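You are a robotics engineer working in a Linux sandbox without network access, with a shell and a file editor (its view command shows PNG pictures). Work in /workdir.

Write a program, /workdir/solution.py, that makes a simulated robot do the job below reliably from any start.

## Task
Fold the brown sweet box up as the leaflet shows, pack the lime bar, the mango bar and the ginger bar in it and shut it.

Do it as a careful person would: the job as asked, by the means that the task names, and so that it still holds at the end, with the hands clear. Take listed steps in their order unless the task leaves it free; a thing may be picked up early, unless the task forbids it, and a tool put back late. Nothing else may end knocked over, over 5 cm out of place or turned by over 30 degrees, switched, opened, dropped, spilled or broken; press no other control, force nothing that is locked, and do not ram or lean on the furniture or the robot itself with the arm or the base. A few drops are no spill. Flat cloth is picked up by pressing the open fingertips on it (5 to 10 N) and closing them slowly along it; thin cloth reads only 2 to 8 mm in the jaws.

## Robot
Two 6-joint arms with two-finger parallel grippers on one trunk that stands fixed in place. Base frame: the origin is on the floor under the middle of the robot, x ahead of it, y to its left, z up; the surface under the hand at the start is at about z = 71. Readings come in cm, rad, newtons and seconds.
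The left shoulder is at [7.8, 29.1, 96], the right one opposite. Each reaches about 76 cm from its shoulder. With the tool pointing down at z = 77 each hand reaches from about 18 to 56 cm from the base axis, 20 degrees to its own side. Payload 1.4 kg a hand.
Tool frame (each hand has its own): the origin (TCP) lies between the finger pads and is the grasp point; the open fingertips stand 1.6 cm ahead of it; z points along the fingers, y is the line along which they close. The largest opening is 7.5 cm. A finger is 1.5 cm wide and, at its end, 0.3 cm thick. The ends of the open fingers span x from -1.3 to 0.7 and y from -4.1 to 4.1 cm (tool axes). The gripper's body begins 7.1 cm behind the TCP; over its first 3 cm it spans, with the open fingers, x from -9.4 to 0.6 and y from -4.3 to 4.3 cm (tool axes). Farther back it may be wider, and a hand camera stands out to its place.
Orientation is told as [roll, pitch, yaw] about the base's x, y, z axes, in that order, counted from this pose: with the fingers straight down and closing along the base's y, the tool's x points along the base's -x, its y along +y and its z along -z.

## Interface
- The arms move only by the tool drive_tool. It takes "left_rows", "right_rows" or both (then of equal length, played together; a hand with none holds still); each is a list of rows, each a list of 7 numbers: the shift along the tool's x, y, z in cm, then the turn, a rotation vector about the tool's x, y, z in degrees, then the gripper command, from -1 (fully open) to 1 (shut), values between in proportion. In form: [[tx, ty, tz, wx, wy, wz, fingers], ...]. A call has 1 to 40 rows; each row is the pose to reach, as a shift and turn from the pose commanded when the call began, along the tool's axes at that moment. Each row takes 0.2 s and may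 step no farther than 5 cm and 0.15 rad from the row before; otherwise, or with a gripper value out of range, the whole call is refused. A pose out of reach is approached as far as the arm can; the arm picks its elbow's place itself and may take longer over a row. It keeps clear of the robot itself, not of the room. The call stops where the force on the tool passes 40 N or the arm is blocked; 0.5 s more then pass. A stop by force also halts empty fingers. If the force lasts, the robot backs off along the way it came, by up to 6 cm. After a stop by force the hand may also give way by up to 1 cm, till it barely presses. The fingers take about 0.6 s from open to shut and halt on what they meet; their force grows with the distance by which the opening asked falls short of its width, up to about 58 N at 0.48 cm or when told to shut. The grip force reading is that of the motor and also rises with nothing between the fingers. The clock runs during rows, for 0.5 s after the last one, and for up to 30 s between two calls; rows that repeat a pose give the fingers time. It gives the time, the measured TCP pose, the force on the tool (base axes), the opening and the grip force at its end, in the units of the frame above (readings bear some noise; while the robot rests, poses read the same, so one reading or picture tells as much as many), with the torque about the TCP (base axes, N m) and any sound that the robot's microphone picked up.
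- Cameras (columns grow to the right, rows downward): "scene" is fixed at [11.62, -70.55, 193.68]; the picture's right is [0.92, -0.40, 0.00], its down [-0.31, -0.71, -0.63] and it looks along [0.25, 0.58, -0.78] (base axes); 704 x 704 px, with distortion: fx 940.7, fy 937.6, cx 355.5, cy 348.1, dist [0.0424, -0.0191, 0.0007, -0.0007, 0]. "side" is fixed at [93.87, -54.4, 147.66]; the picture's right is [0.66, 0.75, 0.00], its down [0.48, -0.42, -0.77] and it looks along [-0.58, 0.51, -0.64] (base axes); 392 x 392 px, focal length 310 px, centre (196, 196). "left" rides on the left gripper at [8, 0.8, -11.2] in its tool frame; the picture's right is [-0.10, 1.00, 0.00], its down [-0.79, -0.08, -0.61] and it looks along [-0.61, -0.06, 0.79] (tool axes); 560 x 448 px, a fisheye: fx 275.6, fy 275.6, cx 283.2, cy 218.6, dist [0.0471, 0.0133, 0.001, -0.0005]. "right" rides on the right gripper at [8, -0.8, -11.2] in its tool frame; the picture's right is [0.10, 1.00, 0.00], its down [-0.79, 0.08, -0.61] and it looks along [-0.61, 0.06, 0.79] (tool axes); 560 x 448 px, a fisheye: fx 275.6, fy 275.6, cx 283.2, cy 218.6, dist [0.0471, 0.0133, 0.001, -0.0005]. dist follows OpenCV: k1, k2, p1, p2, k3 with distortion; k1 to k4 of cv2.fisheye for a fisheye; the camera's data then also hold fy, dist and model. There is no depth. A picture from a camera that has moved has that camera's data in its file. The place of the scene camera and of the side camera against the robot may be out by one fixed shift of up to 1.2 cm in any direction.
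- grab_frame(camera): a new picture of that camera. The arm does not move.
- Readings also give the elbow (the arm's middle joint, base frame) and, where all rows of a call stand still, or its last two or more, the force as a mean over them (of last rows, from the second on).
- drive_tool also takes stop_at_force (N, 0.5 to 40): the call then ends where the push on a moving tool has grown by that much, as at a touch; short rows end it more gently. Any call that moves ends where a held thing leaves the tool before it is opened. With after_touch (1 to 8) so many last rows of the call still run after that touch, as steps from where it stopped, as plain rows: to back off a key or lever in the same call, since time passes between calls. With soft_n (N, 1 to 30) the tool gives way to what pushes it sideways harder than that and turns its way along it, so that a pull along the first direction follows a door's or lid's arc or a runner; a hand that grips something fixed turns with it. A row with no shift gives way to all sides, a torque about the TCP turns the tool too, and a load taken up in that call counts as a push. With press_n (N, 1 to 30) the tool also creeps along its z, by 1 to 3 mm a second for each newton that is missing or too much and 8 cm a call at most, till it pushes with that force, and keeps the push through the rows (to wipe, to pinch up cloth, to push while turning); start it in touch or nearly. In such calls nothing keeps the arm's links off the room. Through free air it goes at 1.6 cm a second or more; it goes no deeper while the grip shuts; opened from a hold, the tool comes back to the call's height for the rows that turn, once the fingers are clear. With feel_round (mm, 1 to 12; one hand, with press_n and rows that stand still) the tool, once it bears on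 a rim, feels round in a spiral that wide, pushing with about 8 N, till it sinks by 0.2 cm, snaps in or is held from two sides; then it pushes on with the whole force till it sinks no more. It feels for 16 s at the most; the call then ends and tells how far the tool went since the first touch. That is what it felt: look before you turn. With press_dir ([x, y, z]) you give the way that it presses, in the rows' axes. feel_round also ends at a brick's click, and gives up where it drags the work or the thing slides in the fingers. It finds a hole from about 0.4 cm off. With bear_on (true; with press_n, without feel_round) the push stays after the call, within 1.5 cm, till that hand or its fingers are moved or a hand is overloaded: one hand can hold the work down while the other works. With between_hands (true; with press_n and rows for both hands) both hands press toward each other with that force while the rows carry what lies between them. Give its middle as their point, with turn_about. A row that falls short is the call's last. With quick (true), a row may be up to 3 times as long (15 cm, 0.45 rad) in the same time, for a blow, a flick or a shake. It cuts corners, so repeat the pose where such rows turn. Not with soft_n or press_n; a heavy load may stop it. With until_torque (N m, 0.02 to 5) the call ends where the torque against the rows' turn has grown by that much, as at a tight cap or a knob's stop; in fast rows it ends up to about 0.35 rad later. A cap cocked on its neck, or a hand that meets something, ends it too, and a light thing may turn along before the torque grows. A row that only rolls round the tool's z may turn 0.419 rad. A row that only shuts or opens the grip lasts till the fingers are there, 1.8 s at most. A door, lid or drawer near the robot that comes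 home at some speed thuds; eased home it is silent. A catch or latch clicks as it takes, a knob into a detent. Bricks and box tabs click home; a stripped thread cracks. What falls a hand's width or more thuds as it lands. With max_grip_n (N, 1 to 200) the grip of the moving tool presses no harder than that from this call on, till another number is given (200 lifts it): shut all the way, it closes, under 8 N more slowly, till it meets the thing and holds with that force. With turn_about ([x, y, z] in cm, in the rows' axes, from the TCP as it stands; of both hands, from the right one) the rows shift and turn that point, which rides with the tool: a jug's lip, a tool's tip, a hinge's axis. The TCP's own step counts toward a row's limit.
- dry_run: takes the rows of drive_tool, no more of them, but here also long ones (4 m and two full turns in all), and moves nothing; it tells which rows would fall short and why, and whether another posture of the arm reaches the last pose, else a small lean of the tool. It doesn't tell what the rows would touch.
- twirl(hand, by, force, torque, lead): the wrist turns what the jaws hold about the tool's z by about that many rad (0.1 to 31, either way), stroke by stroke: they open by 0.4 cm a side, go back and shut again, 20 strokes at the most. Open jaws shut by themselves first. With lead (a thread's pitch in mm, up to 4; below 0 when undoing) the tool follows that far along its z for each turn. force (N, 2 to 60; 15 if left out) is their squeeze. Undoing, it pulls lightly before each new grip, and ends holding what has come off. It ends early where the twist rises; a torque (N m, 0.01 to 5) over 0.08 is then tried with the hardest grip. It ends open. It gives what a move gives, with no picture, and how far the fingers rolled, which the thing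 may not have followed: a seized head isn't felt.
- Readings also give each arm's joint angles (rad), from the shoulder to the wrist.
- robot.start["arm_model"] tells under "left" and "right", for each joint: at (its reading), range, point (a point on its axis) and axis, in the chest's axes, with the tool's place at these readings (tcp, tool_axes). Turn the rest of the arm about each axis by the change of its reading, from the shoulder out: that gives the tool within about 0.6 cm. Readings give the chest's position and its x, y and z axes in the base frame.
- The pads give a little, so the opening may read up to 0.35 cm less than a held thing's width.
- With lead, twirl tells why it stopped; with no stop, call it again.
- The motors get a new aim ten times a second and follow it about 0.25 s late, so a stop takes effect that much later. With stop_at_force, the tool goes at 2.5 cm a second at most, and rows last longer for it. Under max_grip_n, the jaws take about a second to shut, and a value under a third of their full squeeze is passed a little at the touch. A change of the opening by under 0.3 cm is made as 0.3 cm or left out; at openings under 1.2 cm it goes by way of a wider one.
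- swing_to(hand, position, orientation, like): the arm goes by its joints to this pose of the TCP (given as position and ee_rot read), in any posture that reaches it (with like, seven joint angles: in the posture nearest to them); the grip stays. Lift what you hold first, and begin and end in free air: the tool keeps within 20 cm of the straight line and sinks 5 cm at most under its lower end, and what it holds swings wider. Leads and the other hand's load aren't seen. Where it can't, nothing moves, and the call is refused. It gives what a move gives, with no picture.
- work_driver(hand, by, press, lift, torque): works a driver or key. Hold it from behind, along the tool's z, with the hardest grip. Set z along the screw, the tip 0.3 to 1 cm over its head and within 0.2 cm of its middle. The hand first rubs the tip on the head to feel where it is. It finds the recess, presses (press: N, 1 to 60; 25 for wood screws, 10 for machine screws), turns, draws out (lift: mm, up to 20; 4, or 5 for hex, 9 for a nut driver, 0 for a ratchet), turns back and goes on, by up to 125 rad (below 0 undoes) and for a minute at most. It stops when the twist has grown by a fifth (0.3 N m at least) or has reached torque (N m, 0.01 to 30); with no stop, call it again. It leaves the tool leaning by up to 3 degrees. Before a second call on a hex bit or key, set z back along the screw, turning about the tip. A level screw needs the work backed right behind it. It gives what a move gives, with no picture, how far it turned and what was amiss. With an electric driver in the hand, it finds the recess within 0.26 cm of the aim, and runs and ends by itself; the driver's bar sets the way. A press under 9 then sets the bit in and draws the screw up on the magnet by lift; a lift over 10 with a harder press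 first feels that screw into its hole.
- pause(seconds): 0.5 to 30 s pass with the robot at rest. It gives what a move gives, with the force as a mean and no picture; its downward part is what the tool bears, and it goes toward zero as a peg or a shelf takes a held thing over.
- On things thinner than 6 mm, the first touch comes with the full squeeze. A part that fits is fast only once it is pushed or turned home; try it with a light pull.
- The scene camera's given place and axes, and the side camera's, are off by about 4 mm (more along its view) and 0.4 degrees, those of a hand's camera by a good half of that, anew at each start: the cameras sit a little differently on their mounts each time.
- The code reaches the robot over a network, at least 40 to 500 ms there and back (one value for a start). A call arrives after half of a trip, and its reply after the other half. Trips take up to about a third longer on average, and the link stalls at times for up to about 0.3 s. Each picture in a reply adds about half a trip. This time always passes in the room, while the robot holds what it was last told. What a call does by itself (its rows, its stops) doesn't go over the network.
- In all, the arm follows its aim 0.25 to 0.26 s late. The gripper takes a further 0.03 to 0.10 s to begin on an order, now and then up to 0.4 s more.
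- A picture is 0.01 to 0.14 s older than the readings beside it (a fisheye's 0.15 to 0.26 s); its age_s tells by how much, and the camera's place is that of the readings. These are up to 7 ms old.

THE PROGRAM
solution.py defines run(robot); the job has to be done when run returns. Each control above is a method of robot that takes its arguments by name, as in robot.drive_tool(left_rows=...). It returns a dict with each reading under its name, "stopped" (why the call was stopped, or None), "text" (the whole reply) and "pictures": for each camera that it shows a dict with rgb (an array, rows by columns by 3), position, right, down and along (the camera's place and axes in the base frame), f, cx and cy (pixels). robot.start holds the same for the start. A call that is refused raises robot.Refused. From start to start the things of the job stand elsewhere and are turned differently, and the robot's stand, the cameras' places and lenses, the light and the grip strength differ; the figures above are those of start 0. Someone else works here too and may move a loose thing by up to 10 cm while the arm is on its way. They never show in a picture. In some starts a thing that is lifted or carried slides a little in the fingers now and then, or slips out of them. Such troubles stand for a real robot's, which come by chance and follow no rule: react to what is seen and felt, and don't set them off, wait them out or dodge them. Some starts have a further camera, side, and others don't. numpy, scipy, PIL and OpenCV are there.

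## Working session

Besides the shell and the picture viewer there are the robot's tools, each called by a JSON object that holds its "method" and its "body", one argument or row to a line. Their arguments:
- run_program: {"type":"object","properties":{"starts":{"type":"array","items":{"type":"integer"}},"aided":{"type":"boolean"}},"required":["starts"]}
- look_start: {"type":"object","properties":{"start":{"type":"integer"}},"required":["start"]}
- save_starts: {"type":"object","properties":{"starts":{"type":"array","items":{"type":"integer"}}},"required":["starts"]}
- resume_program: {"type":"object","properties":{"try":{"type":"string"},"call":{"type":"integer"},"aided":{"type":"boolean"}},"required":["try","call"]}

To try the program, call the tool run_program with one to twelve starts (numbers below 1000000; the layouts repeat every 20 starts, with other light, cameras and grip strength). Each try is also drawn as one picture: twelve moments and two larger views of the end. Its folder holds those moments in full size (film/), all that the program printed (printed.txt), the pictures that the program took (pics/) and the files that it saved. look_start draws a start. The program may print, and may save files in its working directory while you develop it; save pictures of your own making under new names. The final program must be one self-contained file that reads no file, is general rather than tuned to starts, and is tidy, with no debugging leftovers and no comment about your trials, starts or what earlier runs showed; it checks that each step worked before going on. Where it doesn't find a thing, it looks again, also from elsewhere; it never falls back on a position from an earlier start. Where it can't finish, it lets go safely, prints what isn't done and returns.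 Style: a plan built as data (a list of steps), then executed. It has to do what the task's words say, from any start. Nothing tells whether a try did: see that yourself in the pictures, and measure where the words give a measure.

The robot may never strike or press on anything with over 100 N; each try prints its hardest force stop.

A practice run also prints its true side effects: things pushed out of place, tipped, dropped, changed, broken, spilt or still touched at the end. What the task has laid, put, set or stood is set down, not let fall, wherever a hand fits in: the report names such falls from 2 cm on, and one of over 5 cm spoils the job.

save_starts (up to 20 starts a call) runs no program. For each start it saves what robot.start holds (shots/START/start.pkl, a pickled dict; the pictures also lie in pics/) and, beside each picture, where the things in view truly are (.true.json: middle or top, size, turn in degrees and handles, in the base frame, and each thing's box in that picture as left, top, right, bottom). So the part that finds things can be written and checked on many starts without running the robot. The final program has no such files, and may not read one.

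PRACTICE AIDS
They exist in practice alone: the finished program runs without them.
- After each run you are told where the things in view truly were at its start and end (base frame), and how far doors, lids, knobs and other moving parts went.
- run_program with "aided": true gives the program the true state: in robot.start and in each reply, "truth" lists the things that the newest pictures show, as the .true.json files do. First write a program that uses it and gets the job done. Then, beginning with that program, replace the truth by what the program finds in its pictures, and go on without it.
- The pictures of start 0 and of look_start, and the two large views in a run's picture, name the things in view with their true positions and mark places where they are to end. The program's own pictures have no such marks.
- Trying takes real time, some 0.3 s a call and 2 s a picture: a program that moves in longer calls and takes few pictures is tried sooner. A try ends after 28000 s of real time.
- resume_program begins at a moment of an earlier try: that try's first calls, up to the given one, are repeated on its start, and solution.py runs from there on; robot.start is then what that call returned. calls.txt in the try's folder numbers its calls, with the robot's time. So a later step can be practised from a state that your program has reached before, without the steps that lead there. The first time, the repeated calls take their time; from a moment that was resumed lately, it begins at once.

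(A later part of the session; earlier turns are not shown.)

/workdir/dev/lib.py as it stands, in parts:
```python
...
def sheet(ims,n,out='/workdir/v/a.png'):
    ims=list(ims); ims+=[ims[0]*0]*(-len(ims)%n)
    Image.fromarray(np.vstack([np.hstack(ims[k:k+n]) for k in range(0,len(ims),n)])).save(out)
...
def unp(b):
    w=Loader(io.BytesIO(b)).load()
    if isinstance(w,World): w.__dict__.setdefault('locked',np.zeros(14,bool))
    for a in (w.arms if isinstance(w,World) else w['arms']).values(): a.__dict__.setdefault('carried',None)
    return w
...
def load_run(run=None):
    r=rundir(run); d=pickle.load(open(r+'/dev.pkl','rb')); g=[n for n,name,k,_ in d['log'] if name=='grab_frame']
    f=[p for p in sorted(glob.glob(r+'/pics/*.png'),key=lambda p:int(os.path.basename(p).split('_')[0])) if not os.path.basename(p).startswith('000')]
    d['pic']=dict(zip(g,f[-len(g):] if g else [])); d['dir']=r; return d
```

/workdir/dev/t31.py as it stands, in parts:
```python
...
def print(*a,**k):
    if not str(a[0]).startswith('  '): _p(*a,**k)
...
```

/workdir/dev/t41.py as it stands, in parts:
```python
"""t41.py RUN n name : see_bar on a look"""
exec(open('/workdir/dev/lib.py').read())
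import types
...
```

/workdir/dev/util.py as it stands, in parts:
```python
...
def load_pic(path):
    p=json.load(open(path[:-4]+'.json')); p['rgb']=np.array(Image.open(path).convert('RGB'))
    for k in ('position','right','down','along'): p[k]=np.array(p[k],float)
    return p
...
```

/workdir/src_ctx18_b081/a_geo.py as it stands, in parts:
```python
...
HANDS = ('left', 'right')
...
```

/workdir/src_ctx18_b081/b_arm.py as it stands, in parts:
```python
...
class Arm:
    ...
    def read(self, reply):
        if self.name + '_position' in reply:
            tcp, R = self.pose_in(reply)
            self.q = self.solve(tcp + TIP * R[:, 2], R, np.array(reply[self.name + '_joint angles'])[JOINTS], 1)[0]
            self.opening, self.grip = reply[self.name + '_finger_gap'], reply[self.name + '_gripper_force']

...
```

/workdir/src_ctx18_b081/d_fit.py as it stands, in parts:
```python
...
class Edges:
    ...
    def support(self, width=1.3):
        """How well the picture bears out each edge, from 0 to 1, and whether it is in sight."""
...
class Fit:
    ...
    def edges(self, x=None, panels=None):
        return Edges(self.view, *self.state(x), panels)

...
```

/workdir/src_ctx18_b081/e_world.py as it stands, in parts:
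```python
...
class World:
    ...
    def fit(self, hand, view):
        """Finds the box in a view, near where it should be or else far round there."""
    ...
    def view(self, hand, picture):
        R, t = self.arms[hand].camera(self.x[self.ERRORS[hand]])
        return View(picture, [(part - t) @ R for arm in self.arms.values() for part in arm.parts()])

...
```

```bash
cd /workdir; python3 dev/sum.py 081 | cut -c1-260
```

```text
081_start20 find 9 W1, side 273, side2 66, iw 80, far 283 S1, far2 42, surv 17, lbe 73 S2, rbe 51, lfe 85, rfe 48, up 85, lift 35, raise 27, nudge 67, roll 179 R2, rwing 239, lwing 403, flap 170, liftlid 52, back 32, lime 56, mango 46, ginger 46, shut 170 W1, 
081_start22 find 25 W1 N3, side 211 N5, >side2 t=237 N19 real s 689
      [side2] the box does not stay where it is seen
      [side2] the box does not stay where it is seen
      [side2] the box does not stay where it is seen
      [side2] GAVE UP at side2
081_start23 find 8 W1, side 193, side2 60, iw 70, far 216, far2 39, surv 13, lbe 61 S1, rbe 46, lfe 78, rfe 42, up 102, lift 32, raise 47 W1, nudge 58, roll 148, rwing 161, lwing 185, flap 170, liftlid 46, back 30, lime 48 W2 N2, mango 39 W1 N2, ginger 38 W1 N
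081_start24 find 9 W1, side 215 S1, side2 58, iw 70, far 198, far2 38, surv 13, lbe 56, rbe 47, lfe 76, rfe 44, up 68, lift 33 W1, raise 45, nudge 60, roll 142, rwing 194, lwing 200, flap 170, liftlid 45, back 30, lime 48, mango 38, ginger 58, shut 149 W1, >do
081_start25 find 8 W1, side 289 W1 S2, side2 61, iw 69, far 207, far2 39, surv 15, lbe 66 S2, rbe 67, lfe 78, rfe 42, up 69, lift 31, raise 46, nudge 60, roll 137, rwing 210, lwing 206 W1, flap 147, liftlid 59 W2 N1, >back t=1906 W17 N20 real s 3511
      [back] the left hand cannot reach the lid
      [back] the box does not stay where it is seen
      [back] the box does not stay where it is seen
      [back] GAVE UP at back
081_start26 find 7 W1, side 153, side2 59, iw 101, far 195, far2 40, surv 15, lbe 62 S1, rbe 46, lfe 76, rfe 42, up 73, lift 30, raise 24, nudge 61, roll 138, rwing 280, lwing 172, flap 177, liftlid 46, back 30, lime 48 W2 N2 R1, mango 40 W1 N1, ginger 42 N1, 
081_start28 find 10 W1, side 237, side2 65, iw 76, far 171, far2 42, surv 16, lbe 61, rbe 48, lfe 81, rfe 48, up 76, lift 33, raise 28, nudge 67, roll 155, rwing 230, lwing 230, flap 186, liftlid 51, back 34, lime 54 N2 R1, mango 42, ginger 43 N1, shut 162 W1,
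081_start29 find 8 W1, side 277 S1, side2 62, iw 72, far 325 S4, far2 40, surv 16, lbe 65, rbe 50, lfe 81, rfe 52, up 69, lift 31, raise 25, nudge 63, roll 155, rwing 221, lwing 229, flap 160, liftlid 47, back 31, lime 51 R1, mango 41, ginger 63 N2, shut 164, 
081_start31 find 8 W1, side 209, side2 60, iw 73, far 170 W2, far2 40, surv 14, lbe 57, rbe 47, lfe 76, rfe 42, up 71, lift 35, raise 129, nudge 63, roll 135, rwing 209, lwing 203, flap 144, liftlid 48 W1, back 30, lime 50, mango 45 N1, ginger 45 N1, shut 151,
      [raise] the front wall does not stay up
081_start33 find 10 W1, side 300 S2, side2 70, iw 86, far 244 S1, far2 45, surv 17, lbe 74 S1, rbe 90, lfe 91, rfe 55, up 101, lift 36, raise 28, nudge 73, roll 190 S1, rwing 229, lwing 253, flap 176, liftlid 53, back 34, lime 59 R1, mango 52, ginger 72, shut 
081_start36 find 9 W1, side 207, side2 70, iw 82, far 320 W1 S4, far2 45, surv 17, lbe 100, rbe 56, lfe 91 R1, rfe 51, up 84, lift 41 W1, raise 28, nudge 71, roll 169, rwing 349, lwing 238 S1, flap 236, liftlid 57, back 36, lime 56 R1, mango 74, ginger 91, shu
081_start39 find 10 W1, side 222, side2 64, iw 77, far 211 S1, far2 41, surv 16, lbe 61, rbe 51, lfe 81, rfe 47, up 86, lift 39 W1, raise 31, nudge 64, roll 156, rwing 187, lwing 227, flap 154, liftlid 54 W1, back 32, lime 52 W2 N2, mango 43 N2, ginger 41 W1 N
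```

```bash
cd /workdir
grep -v touch runs/081_start22/out.txt | cut -c1-150 | head -90
```

```text
== find @1 t=1.2
  #2 l WIDE 0.64/146 box 48.0 19.8 5 err(0.7 0.3 -0.4 2 t0)
  #6 l NOT SEEN 0.48/215 box 48.0 19.8 5 err(0.7 0.3 -0.4 2 t0)
  #9 l NOT SEEN 0.38/143 box 48.0 19.8 5 err(0.7 0.3 -0.4 2 t0)
  #12 l NOT SEEN 0.48/188 box 48.0 19.8 5 err(0.7 0.3 -0.4 2 t0)
  #15 l 0.55/188 box 48.2 19.4 3 err(0.9 -0.1 -0.4 0 t0)
== side @16 t=26.3
  #19 l 0.51/151 box 47.7 19.3 2 err(0.4 -0.2 0.1 -1 t0)
  #28 l 0.52/145 box 46.1 18.0 2 err(0.5 -0.0 0.0 -0 t0)
  #31 l NOT SEEN 0.44/93 box 46.1 18.0 2 err(0.5 -0.0 0.0 -0 t0)
  #34 l NOT SEEN 0.48/218 box 46.1 18.0 2 err(0.5 -0.0 0.0 -0 t0)
  #37 l NOT SEEN 0.39/143 box 46.1 18.0 2 err(0.5 -0.0 0.0 -0 t0)
  #40 l 0.55/189 box 45.9 18.0 2 err(0.3 -0.0 -0.0 -0 t0)
  #43 l 0.57/97 box 45.9 18.0 2 err(0.3 0.0 -0.1 -0 t0)
   #47 4.53 tilt -3.9 in 0.63 gap 4.30 G 3.4 a 0.1
   #49 4.31 tilt -3.6 in 0.56 gap 4.28 G 13.7 a 0.1
   #56 37.65 tilt 34.5 in 0.66 gap 4.27 G 13.6 a 36.5
  #63 l NOT SEEN 0.46/102 box 45.9 18.0 2 err(0.4 0.1 -0.1 1 t0) ls 17~6/15
  #65 l NOT SEEN 0.46/102 box 45.9 18.0 2 err(0.4 0.1 -0.1 1 t0) ls 17~40/15
  #68 l 0.51/73 box 45.9 17.9 1 err(0.4 -0.0 -0.1 0 t0) ls 17~6/15
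   #72 4.37 tilt -3.0 in -0.04 gap 4.28 G 16.1 a 15.4
   #79 52.72 tilt 34.2 in 0.09 gap 4.19 G 16.2 a 52.8
  #86 l 0.57/99 box 46.3 18.2 1 err(0.4 0.3 -0.1 -0 t0) ls 28~2/28
  #89 l 0.58/96 box 46.3 18.0 1 err(0.4 0.1 -0.1 -0 t0)
   #93 4.13 tilt -2.7 in -0.26 gap 3.85 G 4.3 a 37.2
   #95 3.82 tilt -1.7 in -0.27 gap 3.49 G 3.6 a 43.9
   #96 87.21 tilt -1.6 in -0.27 gap 0.23 G 30.7 a 87.9
  #103 l 0.57/97 box 47.3 18.2 1 err(0.4 0.2 -0.1 -0 t0) ls 46~3/50
  #106 l 0.54/91 box 47.2 18.1 1 err(0.3 0.1 -0.1 -0 t0)
   #109 78 tilt 0.7 in -3.09 gap 4.39 G 0.1 a 75.0
   #110 105 tilt 27.5 in -2.90 gap 3.78 G 0.1 a 104.7
   #111 118 tilt 27.1 in -2.82 gap 2.59 G 0.1 a 124.9
   #112 131 tilt 27.3 in -2.80 gap 2.30 G 0.2 a 134.1
   #113 138 tilt 27.4 in -2.69 gap 2.09 G 4.2 a 137.3
   #113 138 tilt 27.4 in -2.69 gap 2.09 G 4.2 a 137.3
  #120 l 0.51/105 box 47.3 18.2 1 err(0.3 0.2 -0.1 1 t0) ls 83/81
== side2 @121 t=236.9
  #124 l 0.54/100 box 47.3 18.1 1 err(0.3 0.1 -0.1 1 t0)
  #132 l NOT SEEN 0.48/99 box 40.5 17.5 -10 err(0.2 0.1 -0.1 0 t0)
  #135 l 0.63/141 box 40.5 17.3 -10 err(0.2 -0.1 -0.1 -0 t0)
  #138 l NOT SEEN 0.43/101 box 40.5 17.3 -10 err(0.2 -0.1 -0.1 -0 t0)
  #141 l 0.61/143 box 40.5 17.4 -10 err(0.2 0.0 -0.1 -0 t0)
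  #144 l NOT SEEN 0.43/95 box 40.5 17.4 -10 err(0.2 0.0 -0.1 -0 t0)
  #147 l 0.58/147 box 40.5 17.4 -10 err(0.2 0.0 -0.1 -0 t0)
  #150 l NOT SEEN 0.44/100 box 40.5 17.4 -10 err(0.2 0.0 -0.1 -0 t0)
  #153 l 0.58/147 box 40.5 17.4 -10 err(0.2 0.0 -0.1 -0 t0)
  #156 l 0.50/98 box 40.5 17.4 -10 err(0.2 0.0 -0.1 -0 t0)
  #159 l NOT SEEN 0.40/98 box 40.5 17.4 -10 err(0.2 0.0 -0.1 -0 t0)
  #162 l 0.59/149 box 40.5 17.4 -10 err(0.2 0.0 -0.1 -0 t0)
  #165 l NOT SEEN 0.45/121 box 40.5 17.4 -10 err(0.2 0.0 -0.1 -0 t0)
  #168 l 0.60/146 box 40.5 17.4 -10 err(0.2 0.0 -0.1 -0 t0)
  #171 l NOT SEEN 0.47/122 box 40.5 17.4 -10 err(0.2 0.0 -0.1 -0 t0)
  #174 l 0.60/149 box 40.5 17.4 -10 err(0.2 0.0 -0.1 -0 t0)
  #177 l NOT SEEN 0.48/122 box 40.5 17.4 -10 err(0.2 0.0 -0.1 -0 t0)
  #180 l 0.57/147 box 40.5 17.4 -10 err(0.2 -0.0 -0.1 -0 t0)
  #183 l NOT SEEN 0.48/123 box 40.5 17.4 -10 err(0.2 -0.0 -0.1 -0 t0)
  #186 l 0.59/148 box 40.5 17.4 -10 err(0.2 -0.0 -0.1 -0 t0)
press the left side over: the box does not stay where it is seen
  #190 l 0.58/149 box 40.5 17.4 -10 err(0.2 -0.0 -0.1 -0 t0)
  #193 l NOT SEEN 0.50/120 box 40.5 17.4 -10 err(0.2 -0.0 -0.1 -0 t0)
  #196 l 0.59/150 box 40.5 17.4 -10 err(0.2 -0.0 -0.1 -0 t0)
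  #199 l NOT SEEN 0.46/119 box 40.5 17.4 -10 err(0.2 -0.0 -0.1 -0 t0)
  #202 l 0.58/148 box 40.5 17.4 -10 err(0.2 -0.0 -0.1 -0 t0)
  #205 l NOT SEEN 0.48/120 box 40.5 17.4 -10 err(0.2 -0.0 -0.1 -0 t0)
  #208 l 0.61/150 box 40.5 17.4 -10 err(0.2 -0.0 -0.1 -0 t0)
  #211 l NOT SEEN 0.47/122 box 40.5 17.4 -10 err(0.2 -0.0 -0.1 -0 t0)
  #214 l 0.60/149 box 40.5 17.3 -10 err(0.2 -0.1 -0.1 -0 t0)
  #217 l NOT SEEN 0.48/121 box 40.5 17.3 -10 err(0.2 -0.1 -0.1 -0 t0)
  #220 l 0.62/148 box 40.5 17.3 -10 err(0.2 -0.1 -0.1 -0 t0)
press the left side over: the box does not stay where it is seen
  #224 l 0.63/150 box 40.5 17.4 -10 err(0.2 -0.0 -0.1 -0 t0)
  #227 l NOT SEEN 0.45/120 box 40.5 17.4 -10 err(0.2 -0.0 -0.1 -0 t0)
  #230 l 0.57/150 box 40.5 17.3 -10 err(0.2 -0.1 -0.1 -0 t0)
  #233 l NOT SEEN 0.46/121 box 40.5 17.3 -10 err(0.2 -0.1 -0.1 -0 t0)
  #236 l 0.62/148 box 40.5 17.3 -10 err(0.2 -0.1 -0.1 -0 t0)
  #239 l NOT SEEN 0.48/119 box 40.5 17.3 -10 err(0.2 -0.1 -0.1 -0 t0)
  #242 l 0.62/149 box 40.5 17.3 -10 err(0.2 -0.1 -0.1 -0 t0)
  #245 l NOT SEEN 0.49/122 box 40.5 17.3 -10 err(0.2 -0.1 -0.1 -0 t0)
  #248 l 0.61/149 box 40.5 17.3 -10 err(0.2 -0.1 -0.1 -0 t0)
  #251 l NOT SEEN 0.46/118 box 40.5 17.3 -10 err(0.2 -0.1 -0.1 -0 t0)
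  #254 l 0.65/147 box 40.5 17.3 -10 err(0.2 -0.1 -0.1 -0 t0)
press the left side over: the box does not stay where it is seen
GAVE UP at side2
```

View /workdir/runs/081_start28/film.png

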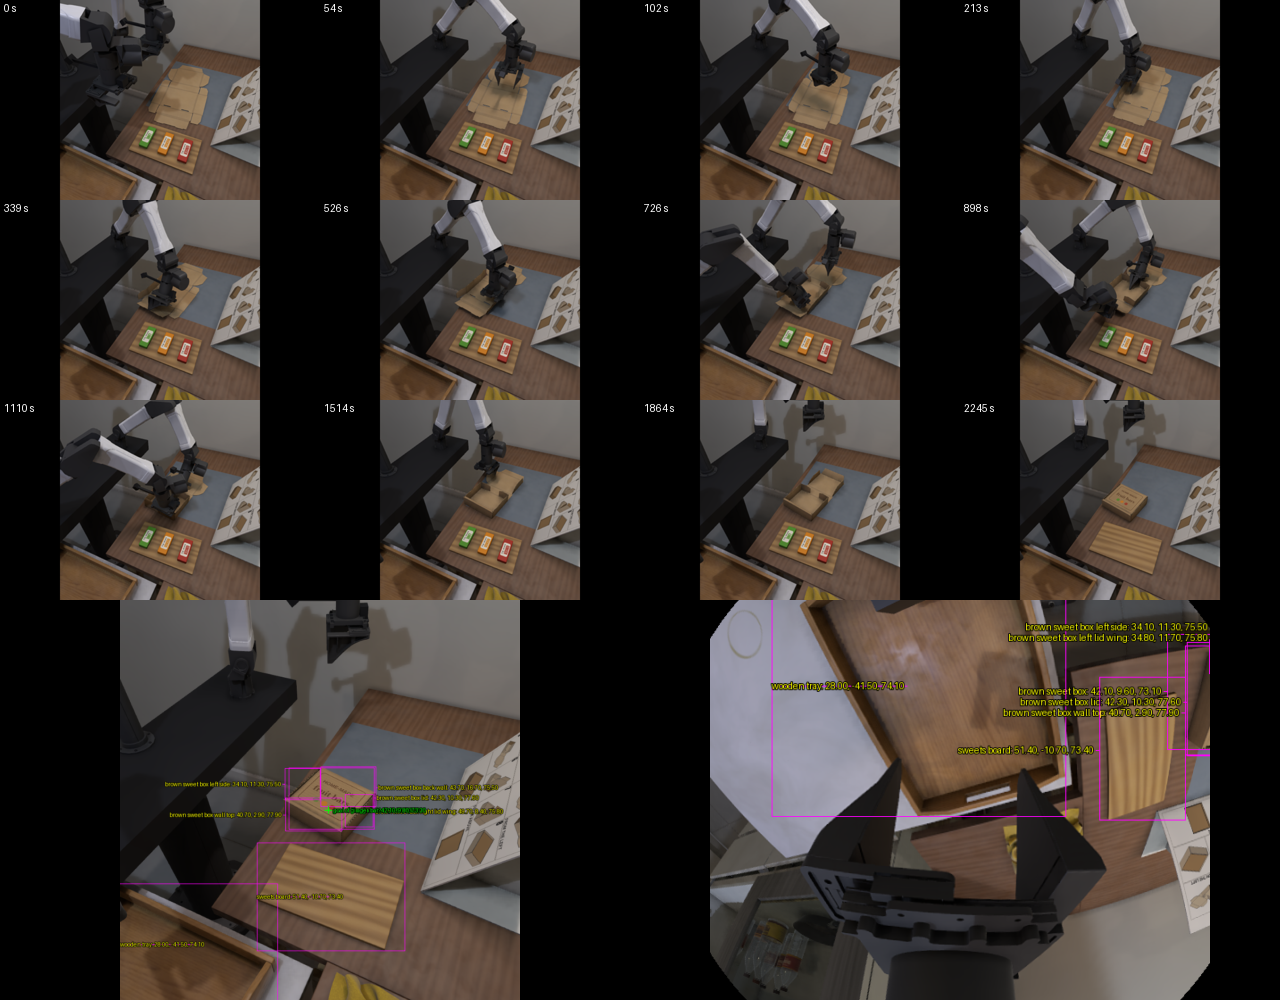

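```bash
cd /workdir && python3 dev/pics.py 081_start22 6,9,138,141 n=2 fit=1 s=1.2; sed -n 110,254p src/d_fit.py
```

```text
6 0.48 215 [ 0. -0. -0.  0. -1. -0.  0. -0. -0. -0. -0.  0. -0.  0. -0.]
9 0.38 143 [ 0. -0. -0.  0. -2. -0.  0. -0. -0. -0. -1.  0. -0.  0. -0.]
138 0.43 101 [ 0. 84.  0. -1. -1.  0.  0. -0.  0.  0. -0.  0. -0. -0. -0.]
141 0.61 143 [ 0. 83.  1. -3. -1.  0.  1. -0.  0.  0. -1.  0. -0.  0. -1.]
        tan = sum(view.read(image, line + k * self.along[:, None]) for k in (-0.2, -0.1, 0, 0.1, 0.2))
        card, free = view.read(view.card, line), view.read(view.free, line)
        inner, outer = tan[:, 3:-11], tan[:, 7:-7]
        rise = np.where(self.signed[:, None] | (image is not view.tan), inner - outer, np.abs(inner - outer))
        step = rise / (inner + outer + 1e-3)
        before, here, after = rise[:, :-2], rise[:, 1:-1], rise[:, 2:]
        strength = ((step[:, 1:-1] - 0.025) / 0.09).clip(0, 1.3) * (here >= before) * (here > after)
        strength *= card[:, 1:-15] * np.maximum(free[:, 15:-1], free[:, 12:-4])
        place = offsets[6:-10] + 0.25 * (before - after) / np.minimum(before - 2 * here + after, -1e-6)
        best = np.argsort(-strength * (1 - 0.3 * np.abs(offsets[6:-10]) / reach), 1)[:, :count]
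        middle = 2 * reach + 6
        in_sight = free[:, middle - 5] * np.maximum(free[:, middle + 9], free[:, middle + 6]) > 0.5
        strength = np.take_along_axis(strength, best, 1)
        return np.take_along_axis(place, best, 1) * (strength > 0), strength, in_sight

    def support(self, width=1.3):
        """How well the picture bears out each edge, from 0 to 1, and whether it is in sight."""
        if len(self.pixels) == 0:
            return np.zeros(0), np.zeros(0, bool)
        support = 0
        for image in (self.view.tan, self.view.hue, self.view.chroma):
            place, strength, in_sight = self.search(image, 4, 2)
            support = np.maximum(support, (strength.clip(0, 1) * np.exp(-0.5 * (place / width) ** 2)).max(1))
        return support, in_sight

    def score(self, width=1.3):
        if len(self.pixels) == 0:
            return 0.0
        support, in_sight = self.support(width)
        card_beyond = self.view.read(self.view.card, self.pixels + 5 * self.normal)
        merit = np.where(self.outline, support - 0.35 - 0.5 * card_beyond, 0.6 * (support - 0.25))
        return float((self.weight * in_sight * merit).sum())


class Fit:
    """The box in a view. Its unknowns are a shift, a turn and the creases' angles, counted from a first guess."""

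    def __init__(self, view, R0, t0, angles, spread):
        self.view, self.R0, self.t0, self.angles0 = view, R0, t0, angles
        self.spread, self.prior = spread, np.linalg.inv(spread)
        self.x = np.zeros(len(spread))
        self.information = np.zeros_like(spread)

    def state(self, x=None):
        x = self.x if x is None else x
        return self.R0 @ exp_rot(x[3:6]), self.t0 + self.R0 @ x[:3], self.angles0 + np.r_[0, np.degrees(x[6:])]

    def edges(self, x=None, panels=None):
        return Edges(self.view, *self.state(x), panels)

    def refine(self, spread, panels=None, tries=1):
        """Pulls the edges onto the steps that lie within the given spread, from several beginnings."""
        edges = self.edges(panels=panels)
        if len(edges.pixels) < 10:
            return
        J = edges.jacobian()
        wide = np.sqrt(np.einsum('ni,ij,nj->n', J, spread, J))
        reach = int(np.clip(2.5 * np.percentile(wide, 85), 4, 40))
        by_light, by_colour = edges.search(self.view.tan, reach), edges.search(self.view.chroma, reach, 2)
        place = np.hstack([by_light[0], by_colour[0]])
        strength = np.hstack([by_light[1], 0.5 * by_colour[1] * edges.outline[:, None]])
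        share = edges.weight / (1 + np.bincount(edges.edge)[edges.edge] / 5)
        noise = 0.25 + 0.015 * edges.scale
        d = np.random.default_rng(0).standard_normal((tries, len(spread))) @ np.linalg.cholesky(spread).T
        d[0] = 0
        first = np.clip(np.median(wide) / (2 if tries > 1 else 1), 1.5, 7)
        for width in np.r_[np.geomspace(first, 1.0, 7), 0.8]:
            miss = place - (d @ J.T)[..., None]
            liking = strength * np.exp(-0.5 * (miss / width) ** 2)
            miss = np.take_along_axis(miss, liking.argmax(2)[..., None], 2)[..., 0]
            liking = liking.max(2).clip(0, 1)
            w = liking * share / (noise ** 2 + (width - 0.8) ** 2)
            information = (J.T * w[:, None]) @ J
            pull = (w * miss) @ J - (self.x + d) @ self.prior
            d += np.linalg.solve(information + self.prior, pull[..., None])[..., 0]
        cost = np.einsum('mi,ij,mj->m', self.x + d, self.prior, self.x + d)
        best = np.argmax(liking @ edges.weight - 0.5 * cost)
        self.x, self.information = self.x + d[best], information[best]

    def left_over(self):
        return np.linalg.inv(self.information + self.prior)

    def swing(self, panel):
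        """Tries all likely angles of one crease. Tells whether one of them stands out."""
        k = 5 + panel
        sigma, span = np.sqrt(self.spread[k, k]), (-45, 135) if 'ear' in BLANK.names[panel] else (-21, 160)
        angles = np.radians(np.arange(*span, 1.5) - self.angles0[panel])
        angles, expected = angles[(np.abs(angles) < 4 * sigma) | (sigma > 0.26)], self.edges(panels=BLANK.below[panel])
        if expected.weight @ expected.support()[1] < 3:
            return False
        merits = np.array([self.edges(np.r_[self.x[:k], angle, self.x[k + 1:]], BLANK.below[panel]).score(1.8)
                           for angle in angles]) - np.minimum(0.4 * (angles / sigma) ** 2, 2.5 if sigma > 0.26 else 9)
        best = np.argmax(merits)
        clear = merits[best] > merits[np.abs(angles - angles[best]) > 0.14].max(initial=0) + 1.5
        self.x[k] = angles[best] if clear else 0
        return clear

    def places(self):
        """The likeliest places of the box on the table, far round the first guess."""
        edges = self.edges()
        R, t, angles = self.state()
        flat_R, flat_t = BLANK.fold(np.eye(3), np.zeros(3), angles)
        pick = np.flatnonzero(~BLANK.crease | (angles[BLANK.owner] > 30))[::3]
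        owner = BLANK.owner[pick]
        points = np.einsum('nij,nj->ni', flat_R[owner], BLANK.points[pick]) + flat_t[owner]
        along = np.einsum('nij,nj->ni', flat_R[owner], cross(EZ, BLANK.normals[pick]))
        shifts = np.array([(x, y, 0) for x in np.arange(-14, 14.1) for y in np.arange(-14, 14.1)])
        tan, found = cv2.GaussianBlur(self.view.tan * (0.7 + 0.3 * self.view.card), (0, 0), 1.5), []
        for yaw in np.arange(-44, 45, 4.0):
            Q = R @ turn(EZ, yaw)
            aside = unit(cross(points @ Q.T + t, along @ Q.T))
            aside *= np.sign((aside * (np.einsum('nij,nj->ni', flat_R[owner], BLANK.normals[pick]) @ Q.T)).sum(1))[:, None]
            outline = np.isinf(BLANK.depth(Q @ flat_R, flat_t @ Q.T + t, points @ Q.T + t + 0.8 * aside, -1)[0])
            where = (points @ Q.T)[outline] + (t + shifts @ R.T)[:, None]
            inner, outer = (self.view.project(where + k * aside[outline]) for k in (-0.8, 0.8))
            a, b = self.view.read(tan, inner), self.view.read(tan, outer)
            step = np.tanh(8 * (a - b) / (a + b + 1e-3))
            in_sight = self.view.read(self.view.free, inner) * self.view.read(self.view.free, outer)
            score = (in_sight * (np.minimum(step, self.view.read(self.view.card, inner)) - 0.3)).sum(1)
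            found += [(score[i], np.r_[shifts[i], 0, 0, np.radians(yaw)]) for i in np.argsort(-score)[:3]]
        best = []
        for _, x in sorted(found, key=lambda item: -item[0]):
            if len(best) < 4 and all(np.abs((x - y) * (1, 1, 1, 1, 1, 16)).max() > 1.5 for y in best):
                best.append(x)
        return best

    def solve(self):
        """Fits the panels that are well known first, then finds the others. Gives the share of the outline seen."""
        loose = [i for i in range(1, len(BLANK.names)) if self.spread[5 + i, 5 + i] > np.radians(4) ** 2]
        firm = ~BLANK.below[loose].any(0)
        self.refine(self.spread, firm, tries=40)
        if loose:
            self.refine(4 * self.left_over(), firm)
        found = {panel: self.swing(panel) for panel in loose + (loose if len(loose) > 1 else [])}
        known = ~BLANK.below[[panel for panel in loose if not found[panel]]].any(0)
        near = self.left_over() * 4
        near = np.linalg.inv(np.linalg.inv(near) + np.diag([0] * 6 + [np.radians(2.5) ** -2] * (len(near) - 6)))
        self.refine(near, known, tries=12)
        self.refine(self.left_over(), known)
        edges = self.edges(panels=known)
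        support, in_sight = edges.support()
        weight = edges.weight * in_sight * np.where(edges.outline, 1, edges.sure * (0.25 + 0.5 * support))
        self.seen, self.share = weight.sum(), (weight * support).sum() / (weight.sum() + 5)
        self.merit = (weight * (support - 0.4)).sum()
        return self
```

View /workdir/v/a.png

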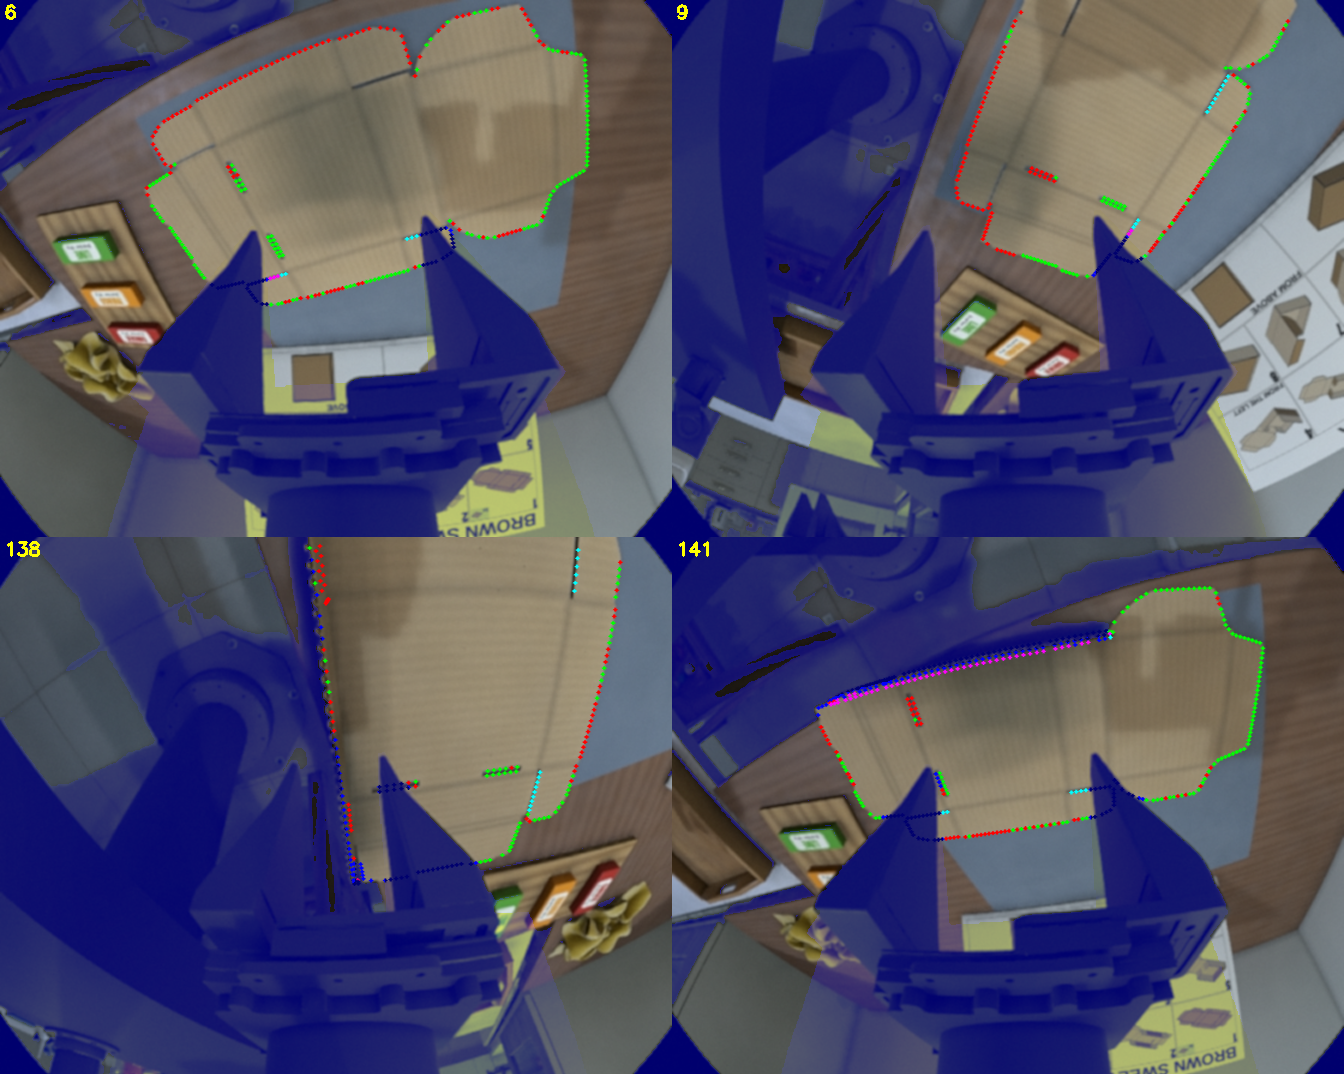

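```bash
cd /workdir && cat > dev/t42.py <<'E'
exec(open('/workdir/dev/lib.py').read())
ims=[]
for run,n in (('081_start22',6),('081_start22',138),('081_start28',6),('081_start25',6)):
    d=load_run(run); n=min(d['pic'],key=lambda m:abs(m-n)); p=load_pic(d['pic'][n]); L=[l for l in d['looks'] if l[0]==n][0]; w=unp(L[2]); v=w.view(L[1],p)
    f,m=w.fit(L[1],v); e=f.edges(); sup,ins=e.support(); ok=ins&e.outline
    r,g,b=cv2.split(cv2.GaussianBlur(v.rgb,(0,0),0.8)+3); warm,yel=np.log(r/g),np.log(g/b)
    print(run,n,round(f.share,2))
    for k in (-8,-4,-2.5,0,2.5,6):
        q=e.pixels[ok]+k*e.normal[ok]; print(k,'warm',np.percentile(v.read(warm,q),[10,50,90]),'yel',np.percentile(v.read(yel,q),[10,50,90]),'card',v.read(v.card,q).mean().round(2),'tan',np.median(v.read(v.tan,q)).round(1))
    im=p['rgb'].copy(); im[v.card>0.5,1]=220; ims.append(im)
sheet(ims,2)
E
python3 dev/t42.py
```

```text
081_start22 6 0.48
-8 warm [0.07 0.08 0.11] yel [0.18 0.19 0.23] card 0.98 tan 85.8
-4 warm [0.07 0.08 0.11] yel [0.17 0.19 0.22] card 0.87 tan 85.1
-2.5 warm [0.05 0.07 0.11] yel [0.14 0.16 0.21] card 0.43 tan 82.5
0 warm [-0.02 -0.    0.13] yel [0.01 0.04 0.18] card 0.11 tan 65.2
2.5 warm [-0.13 -0.11  0.17] yel [-0.14 -0.11  0.16] card 0.05 tan 52.5
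6 warm [-0.15 -0.12  0.17] yel [-0.15 -0.12  0.17] card 0.05 tan 52.6
081_start22 138 0.43
-8 warm [0.08 0.08 0.13] yel [0.18 0.19 0.23] card 0.93 tan 86.4
-4 warm [0.07 0.08 0.14] yel [0.18 0.19 0.26] card 0.91 tan 87.2
-2.5 warm [0.06 0.08 0.14] yel [0.15 0.17 0.26] card 0.55 tan 85.5
0 warm [-0.01  0.07  0.13] yel [0.02 0.13 0.25] card 0.27 tan 67.8
2.5 warm [-0.12  0.06  0.16] yel [-0.12  0.09  0.25] card 0.28 tan 53.0
6 warm [-0.15  0.08  0.17] yel [-0.15  0.11  0.26] card 0.21 tan 52.5
081_start28 5 0.96
-8 warm [0.2  0.2  0.25] yel [0.28 0.29 0.34] card 0.99 tan 83.2
-4 warm [0.19 0.2  0.24] yel [0.27 0.29 0.33] card 1.0 tan 82.7
-2.5 warm [0.18 0.19 0.23] yel [0.25 0.27 0.31] card 1.0 tan 81.2
0 warm [0.11 0.13 0.23] yel [0.11 0.14 0.23] card 0.31 tan 65.9
2.5 warm [0.   0.03 0.27] yel [-0.04 -0.01  0.18] card 0.02 tan 51.9
6 warm [-0.02  0.01  0.27] yel [-0.06 -0.02  0.26] card 0.12 tan 51.2
081_start25 5 0.94
-8 warm [0.11 0.12 0.14] yel [0.22 0.23 0.25] card 1.0 tan 74.2
-4 warm [0.11 0.12 0.13] yel [0.21 0.22 0.24] card 1.0 tan 75.0
-2.5 warm [0.1  0.11 0.13] yel [0.19 0.2  0.23] card 0.96 tan 73.1
0 warm [0.03 0.05 0.15] yel [0.05 0.09 0.19] card 0.2 tan 58.2
2.5 warm [-0.09 -0.06  0.19] yel [-0.09 -0.07  0.16] card 0.06 tan 45.1
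6 warm [-0.12 -0.1   0.2 ] yel [-0.12 -0.09  0.19] card 0.1 tan 45.8
```

View /workdir/v/a.png

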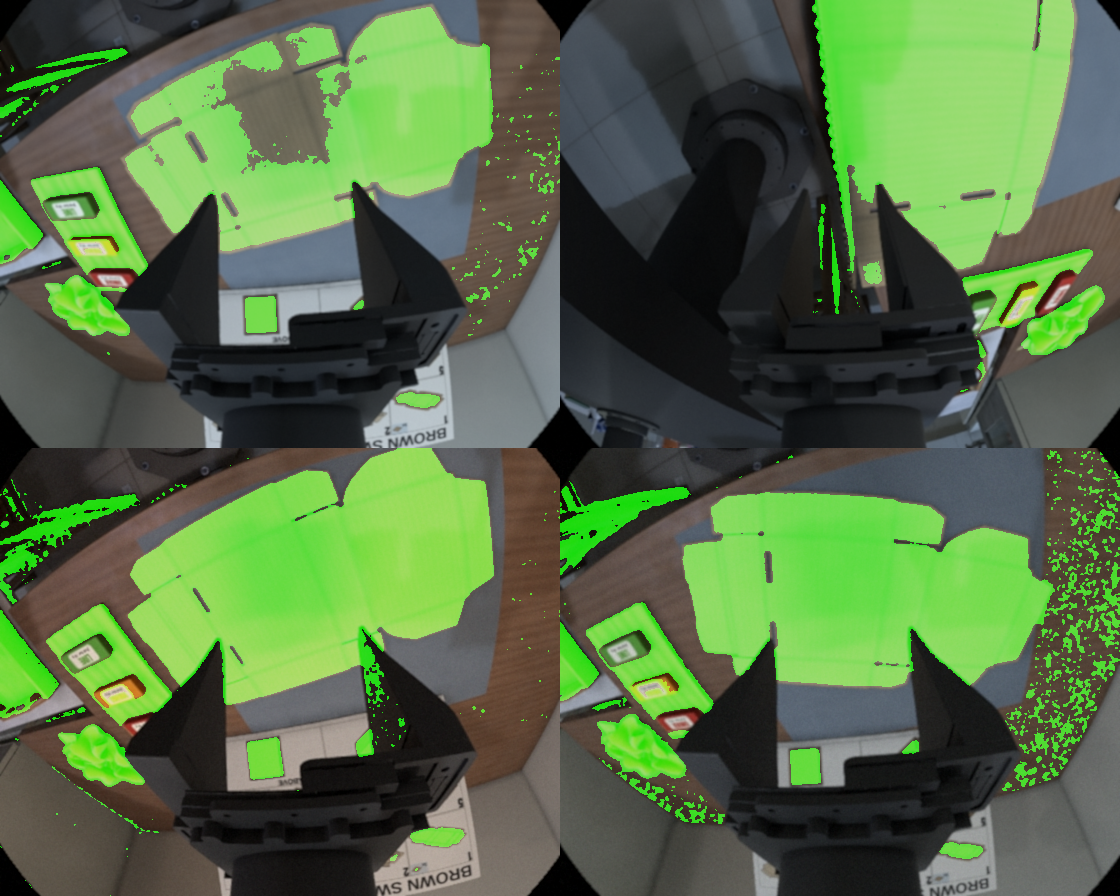

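```bash
cd /workdir && cat > dev/t43.py <<'E'
exec(open('/workdir/dev/lib.py').read())
rows=[]
for run in sorted(glob.glob('runs/081_*')+glob.glob('runs/074_*')+glob.glob('runs/073_*')+glob.glob('runs/072_*')):
    run=run.split('/')[1]
    try: d=load_run(run)
    except Exception as e: continue
    for hand in HANDS:
        L=[l for l in d['looks'] if l[1]==hand and l[0] in d['pic']]
        if not L: continue
        G=[]
        for l in L[::max(1,len(L)//8)]:
            p=load_pic(d['pic'][l[0]]); c=p['rgb'][375:445,220:340].reshape(-1,3).astype(float).mean(0)
            G.append([np.log(c[0]/c[1]),np.log(c[1]/c[2]),c[1]])
        G=np.array(G)
        l=L[1] if hand=='left' else L[0]; p=load_pic(d['pic'][l[0]]); w=unp(l[2]); v=w.view(hand,p); f,m=w.fit(hand,v); e=f.edges(); sup,ins=e.support(); ok=ins&e.outline
        r,g,b=cv2.split(cv2.GaussianBlur(v.rgb,(0,0),0.8)+3); warm,yel=np.log(r/g),np.log(g/b); q=e.pixels[ok]-6*e.normal[ok]
        row=[np.median(v.read(warm,q)),np.median(v.read(yel,q)),np.median(v.read(g,q)),*np.median(G,0),*G.std(0)[:2],f.share]; rows.append(row)
        print(run,hand[0],np.round(row,2))
R=np.array(rows); np.save('v/wb.npy',R)
for a,b in ((0,3),(1,4)):
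    k=np.polyfit(R[:,b],R[:,a],1); print(k,R[:,a].mean(),R[:,a].std(),(R[:,a]-np.polyval(k,R[:,b])).std())
E
timeout 550 python3 dev/t43.py
```

```text
072_start0 l [  0.23   0.33 132.85   0.12   0.1   23.94   0.01   0.01   0.95]
072_start0 r [  0.25   0.36 130.24   0.16   0.16  25.89   0.01   0.03   0.84]
072_start11 l [  0.22   0.3  120.59   0.1    0.07  18.4    0.02   0.03   0.9 ]
072_start11 r [  0.19   0.29 117.56   0.06   0.09  21.84   0.01   0.03   0.8 ]
072_start16 l [ 0.23  0.26 98.84  0.1   0.01 18.36  0.01  0.02  0.95]
072_start16 r [ 0.21  0.28 87.59  0.13  0.09 11.76  0.03  0.04  0.81]
072_start19 l [  0.15   0.29 103.71  -0.02   0.05  17.05   0.01   0.02   0.94]
072_start19 r [  0.2    0.33 110.34   0.12   0.13  16.96   0.03   0.05   0.79]
072_start2 l [  0.2    0.26 137.3    0.04  -0.04  26.9    0.01   0.02   0.95]
072_start2 r [  0.23   0.29 129.97   0.1    0.03  24.     0.02   0.02   0.84]
072_start3 l [  0.11   0.22 115.08  -0.07  -0.04  24.15   0.01   0.03   0.85]
072_start3 r [  0.15   0.27 102.27   0.01   0.05  17.04   0.02   0.04   0.71]
072_start4 l [  0.17   0.3  128.93   0.02   0.    22.02   0.02   0.04   0.95]
072_start4 r [  0.16   0.3  124.56   0.02   0.04  18.02   0.04   0.05   0.77]
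072_start9 l [  0.15   0.24 126.62  -0.03  -0.08  22.17   0.02   0.02   0.93]
072_start9 r [  0.18   0.26 104.82   0.08  -0.01  20.56   0.02   0.03   0.57]
073_start0 l [  0.23   0.33 133.2    0.13   0.11  24.41   0.01   0.03   0.95]
073_start0 r [  0.25   0.36 127.39   0.16   0.15  25.16   0.01   0.02   0.8 ]
073_start1 l [  0.14   0.29 124.85  -0.02   0.03  21.13   0.02   0.03   0.94]
073_start11 l [  0.22   0.3  120.23   0.11   0.08  19.82   0.01   0.01   0.91]
073_start16 l [ 0.23  0.26 99.24  0.12  0.03 17.95  0.01  0.02  0.95]
073_start19 l [  0.15   0.29 112.68  -0.02   0.05  17.05   0.01   0.03   0.95]
073_start19 r [  0.2    0.32 103.99   0.1    0.11  18.26   0.03   0.06   0.86]
073_start2 l [  0.2    0.26 138.28   0.06   0.01  26.93   0.01   0.03   0.95]
073_start2 r [  0.23   0.29 121.97   0.1    0.02  23.32   0.02   0.03   0.82]
073_start5 l [  0.2    0.27 154.11   0.08   0.03  24.16   0.02   0.05   0.88]
073_start6 l [  0.19   0.24 108.02   0.04  -0.01  21.26   0.01   0.03   0.91]
073_start6 r [  0.21   0.26 106.63   0.1    0.02  18.31   0.02   0.03   0.83]
074_start1 l [  0.14   0.29 124.87  -0.05  -0.    20.06   0.01   0.02   0.94]
074_start1 r [  0.13   0.29 127.58  -0.02   0.01  18.32   0.02   0.03   0.88]
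074_start10 l [  0.18   0.29 122.65   0.02  -0.    17.83   0.01   0.03   0.92]
074_start10 r [  0.19   0.28 117.51   0.05   0.03  22.18   0.03   0.04   0.84]
074_start12 l [  0.17   0.23 127.15   0.04  -0.06  21.69   0.01   0.03   0.94]
074_start12 r [  0.13   0.22 108.11  -0.01  -0.09  14.29   0.02   0.03   0.78]
074_start13 l [  0.21   0.28 109.87   0.07  -0.01  22.71   0.01   0.03   0.95]
074_start13 r [  0.21   0.28 103.26   0.09   0.01  13.88   0.04   0.07   0.84]
074_start14 l [  0.2    0.29 141.43   0.08   0.03  24.27   0.01   0.03   0.95]
074_start14 r [  0.2    0.3  150.78   0.09   0.04  26.19   0.02   0.03   0.85]
074_start15 l [  0.16   0.27 131.91  -0.    -0.01  21.49   0.02   0.04   0.92]
074_start15 r [  0.18   0.22 118.96   0.05  -0.04  27.2    0.02   0.04   0.82]
074_start16 l [ 0.23  0.26 98.94  0.11  0.01 18.81  0.01  0.02  0.95]
074_start16 r [ 0.21  0.28 87.87  0.13  0.1  12.13  0.03  0.05  0.89]
074_start17 l [  0.18   0.27 142.51   0.01  -0.01  23.39   0.02   0.02   0.93]
074_start17 r [  0.2    0.28 119.68   0.06   0.    16.08   0.05   0.06   0.87]
074_start18 l [  0.19   0.27 135.01   0.05  -0.03  22.46   0.01   0.02   0.96]
074_start18 r [  0.2    0.28 137.22   0.09   0.03  19.66   0.02   0.04   0.89]
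074_start5 l [  0.19   0.27 153.74   0.05  -0.04  19.64   0.03   0.05   0.87]
074_start5 r [  0.16   0.29 149.41   0.04   0.02  20.08   0.05   0.07   0.91]
074_start7 l [  0.17   0.27 117.03   0.02   0.01  20.53   0.02   0.03   0.95]
074_start7 r [  0.19   0.26 129.13   0.07  -0.02  20.18   0.03   0.05   0.83]
074_start8 l [  0.15   0.28 113.66  -0.02   0.04  21.03   0.01   0.03   0.95]
074_start8 r [  0.22   0.3  112.03   0.09   0.08  20.33   0.02   0.03   0.87]
081_start20 l [  0.18   0.28 137.86   0.04   0.03  28.35   0.01   0.02   0.95]
081_start20 r [  0.16   0.27 118.5    0.02   0.03  18.47   0.03   0.04   0.87]
081_start22 l [  0.08   0.19 144.48  -0.15  -0.13  25.63   0.02   0.02   0.38]
081_start23 l [  0.17   0.29 121.9    0.     0.02  26.62   0.01   0.03   0.87]
081_start23 r [  0.22   0.32 109.28   0.12   0.1   17.12   0.03   0.06   0.85]
081_start24 l [  0.16   0.26 152.46   0.02  -0.02  28.21   0.01   0.02   0.95]
081_start24 r [  0.14   0.28 139.27   0.02   0.02  21.25   0.03   0.03   0.87]
081_start25 l [  0.12   0.23 127.48  -0.05  -0.02  22.56   0.01   0.02   0.9 ]
081_start25 r [  0.15   0.23 102.46  -0.01  -0.01  20.47   0.01   0.02   0.88]
081_start26 l [  0.18   0.29 129.39   0.03   0.    22.99   0.01   0.03   0.94]
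081_start26 r [  0.19   0.28 114.89   0.08   0.03  13.72   0.03   0.04   0.83]
081_start28 l [  0.21   0.3  123.54   0.07   0.01  24.88   0.01   0.03   0.93]
081_start28 r [  0.17   0.29 121.13   0.07   0.04  21.4    0.02   0.04   0.9 ]
081_start29 l [  0.19   0.26 139.75   0.05   0.03  26.     0.01   0.03   0.94]
081_start29 r [  0.16   0.25 105.48  -0.     0.04  18.49   0.03   0.03   0.87]
081_start31 l [  0.13   0.22 145.14  -0.03  -0.08  25.7    0.02   0.02   0.74]
081_start31 r [  0.16   0.26 132.21   0.04   0.    17.     0.04   0.05   0.89]
081_start33 l [  0.14   0.3  158.63  -0.     0.05  27.48   0.01   0.02   0.95]
081_start33 r [  0.15   0.3  129.36   0.01   0.03  23.7    0.02   0.03   0.86]
081_start36 l [  0.18   0.24 120.61   0.03  -0.01  21.61   0.01   0.01   0.95]
081_start36 r [  0.19   0.24 120.76   0.06  -0.01  16.21   0.04   0.04   0.87]
081_start39 l [  0.19   0.27 105.39   0.04   0.04  18.12   0.01   0.02   0.95]
081_start39 r [  0.24   0.32 117.     0.14   0.1   18.54   0.02   0.03   0.89]
[0.57 0.16] 0.18269030392169952 0.03427909857541531 0.011122497200338323
[0.5  0.27] 0.27739338159561155 0.031216572777271162 0.016425290496621923
```

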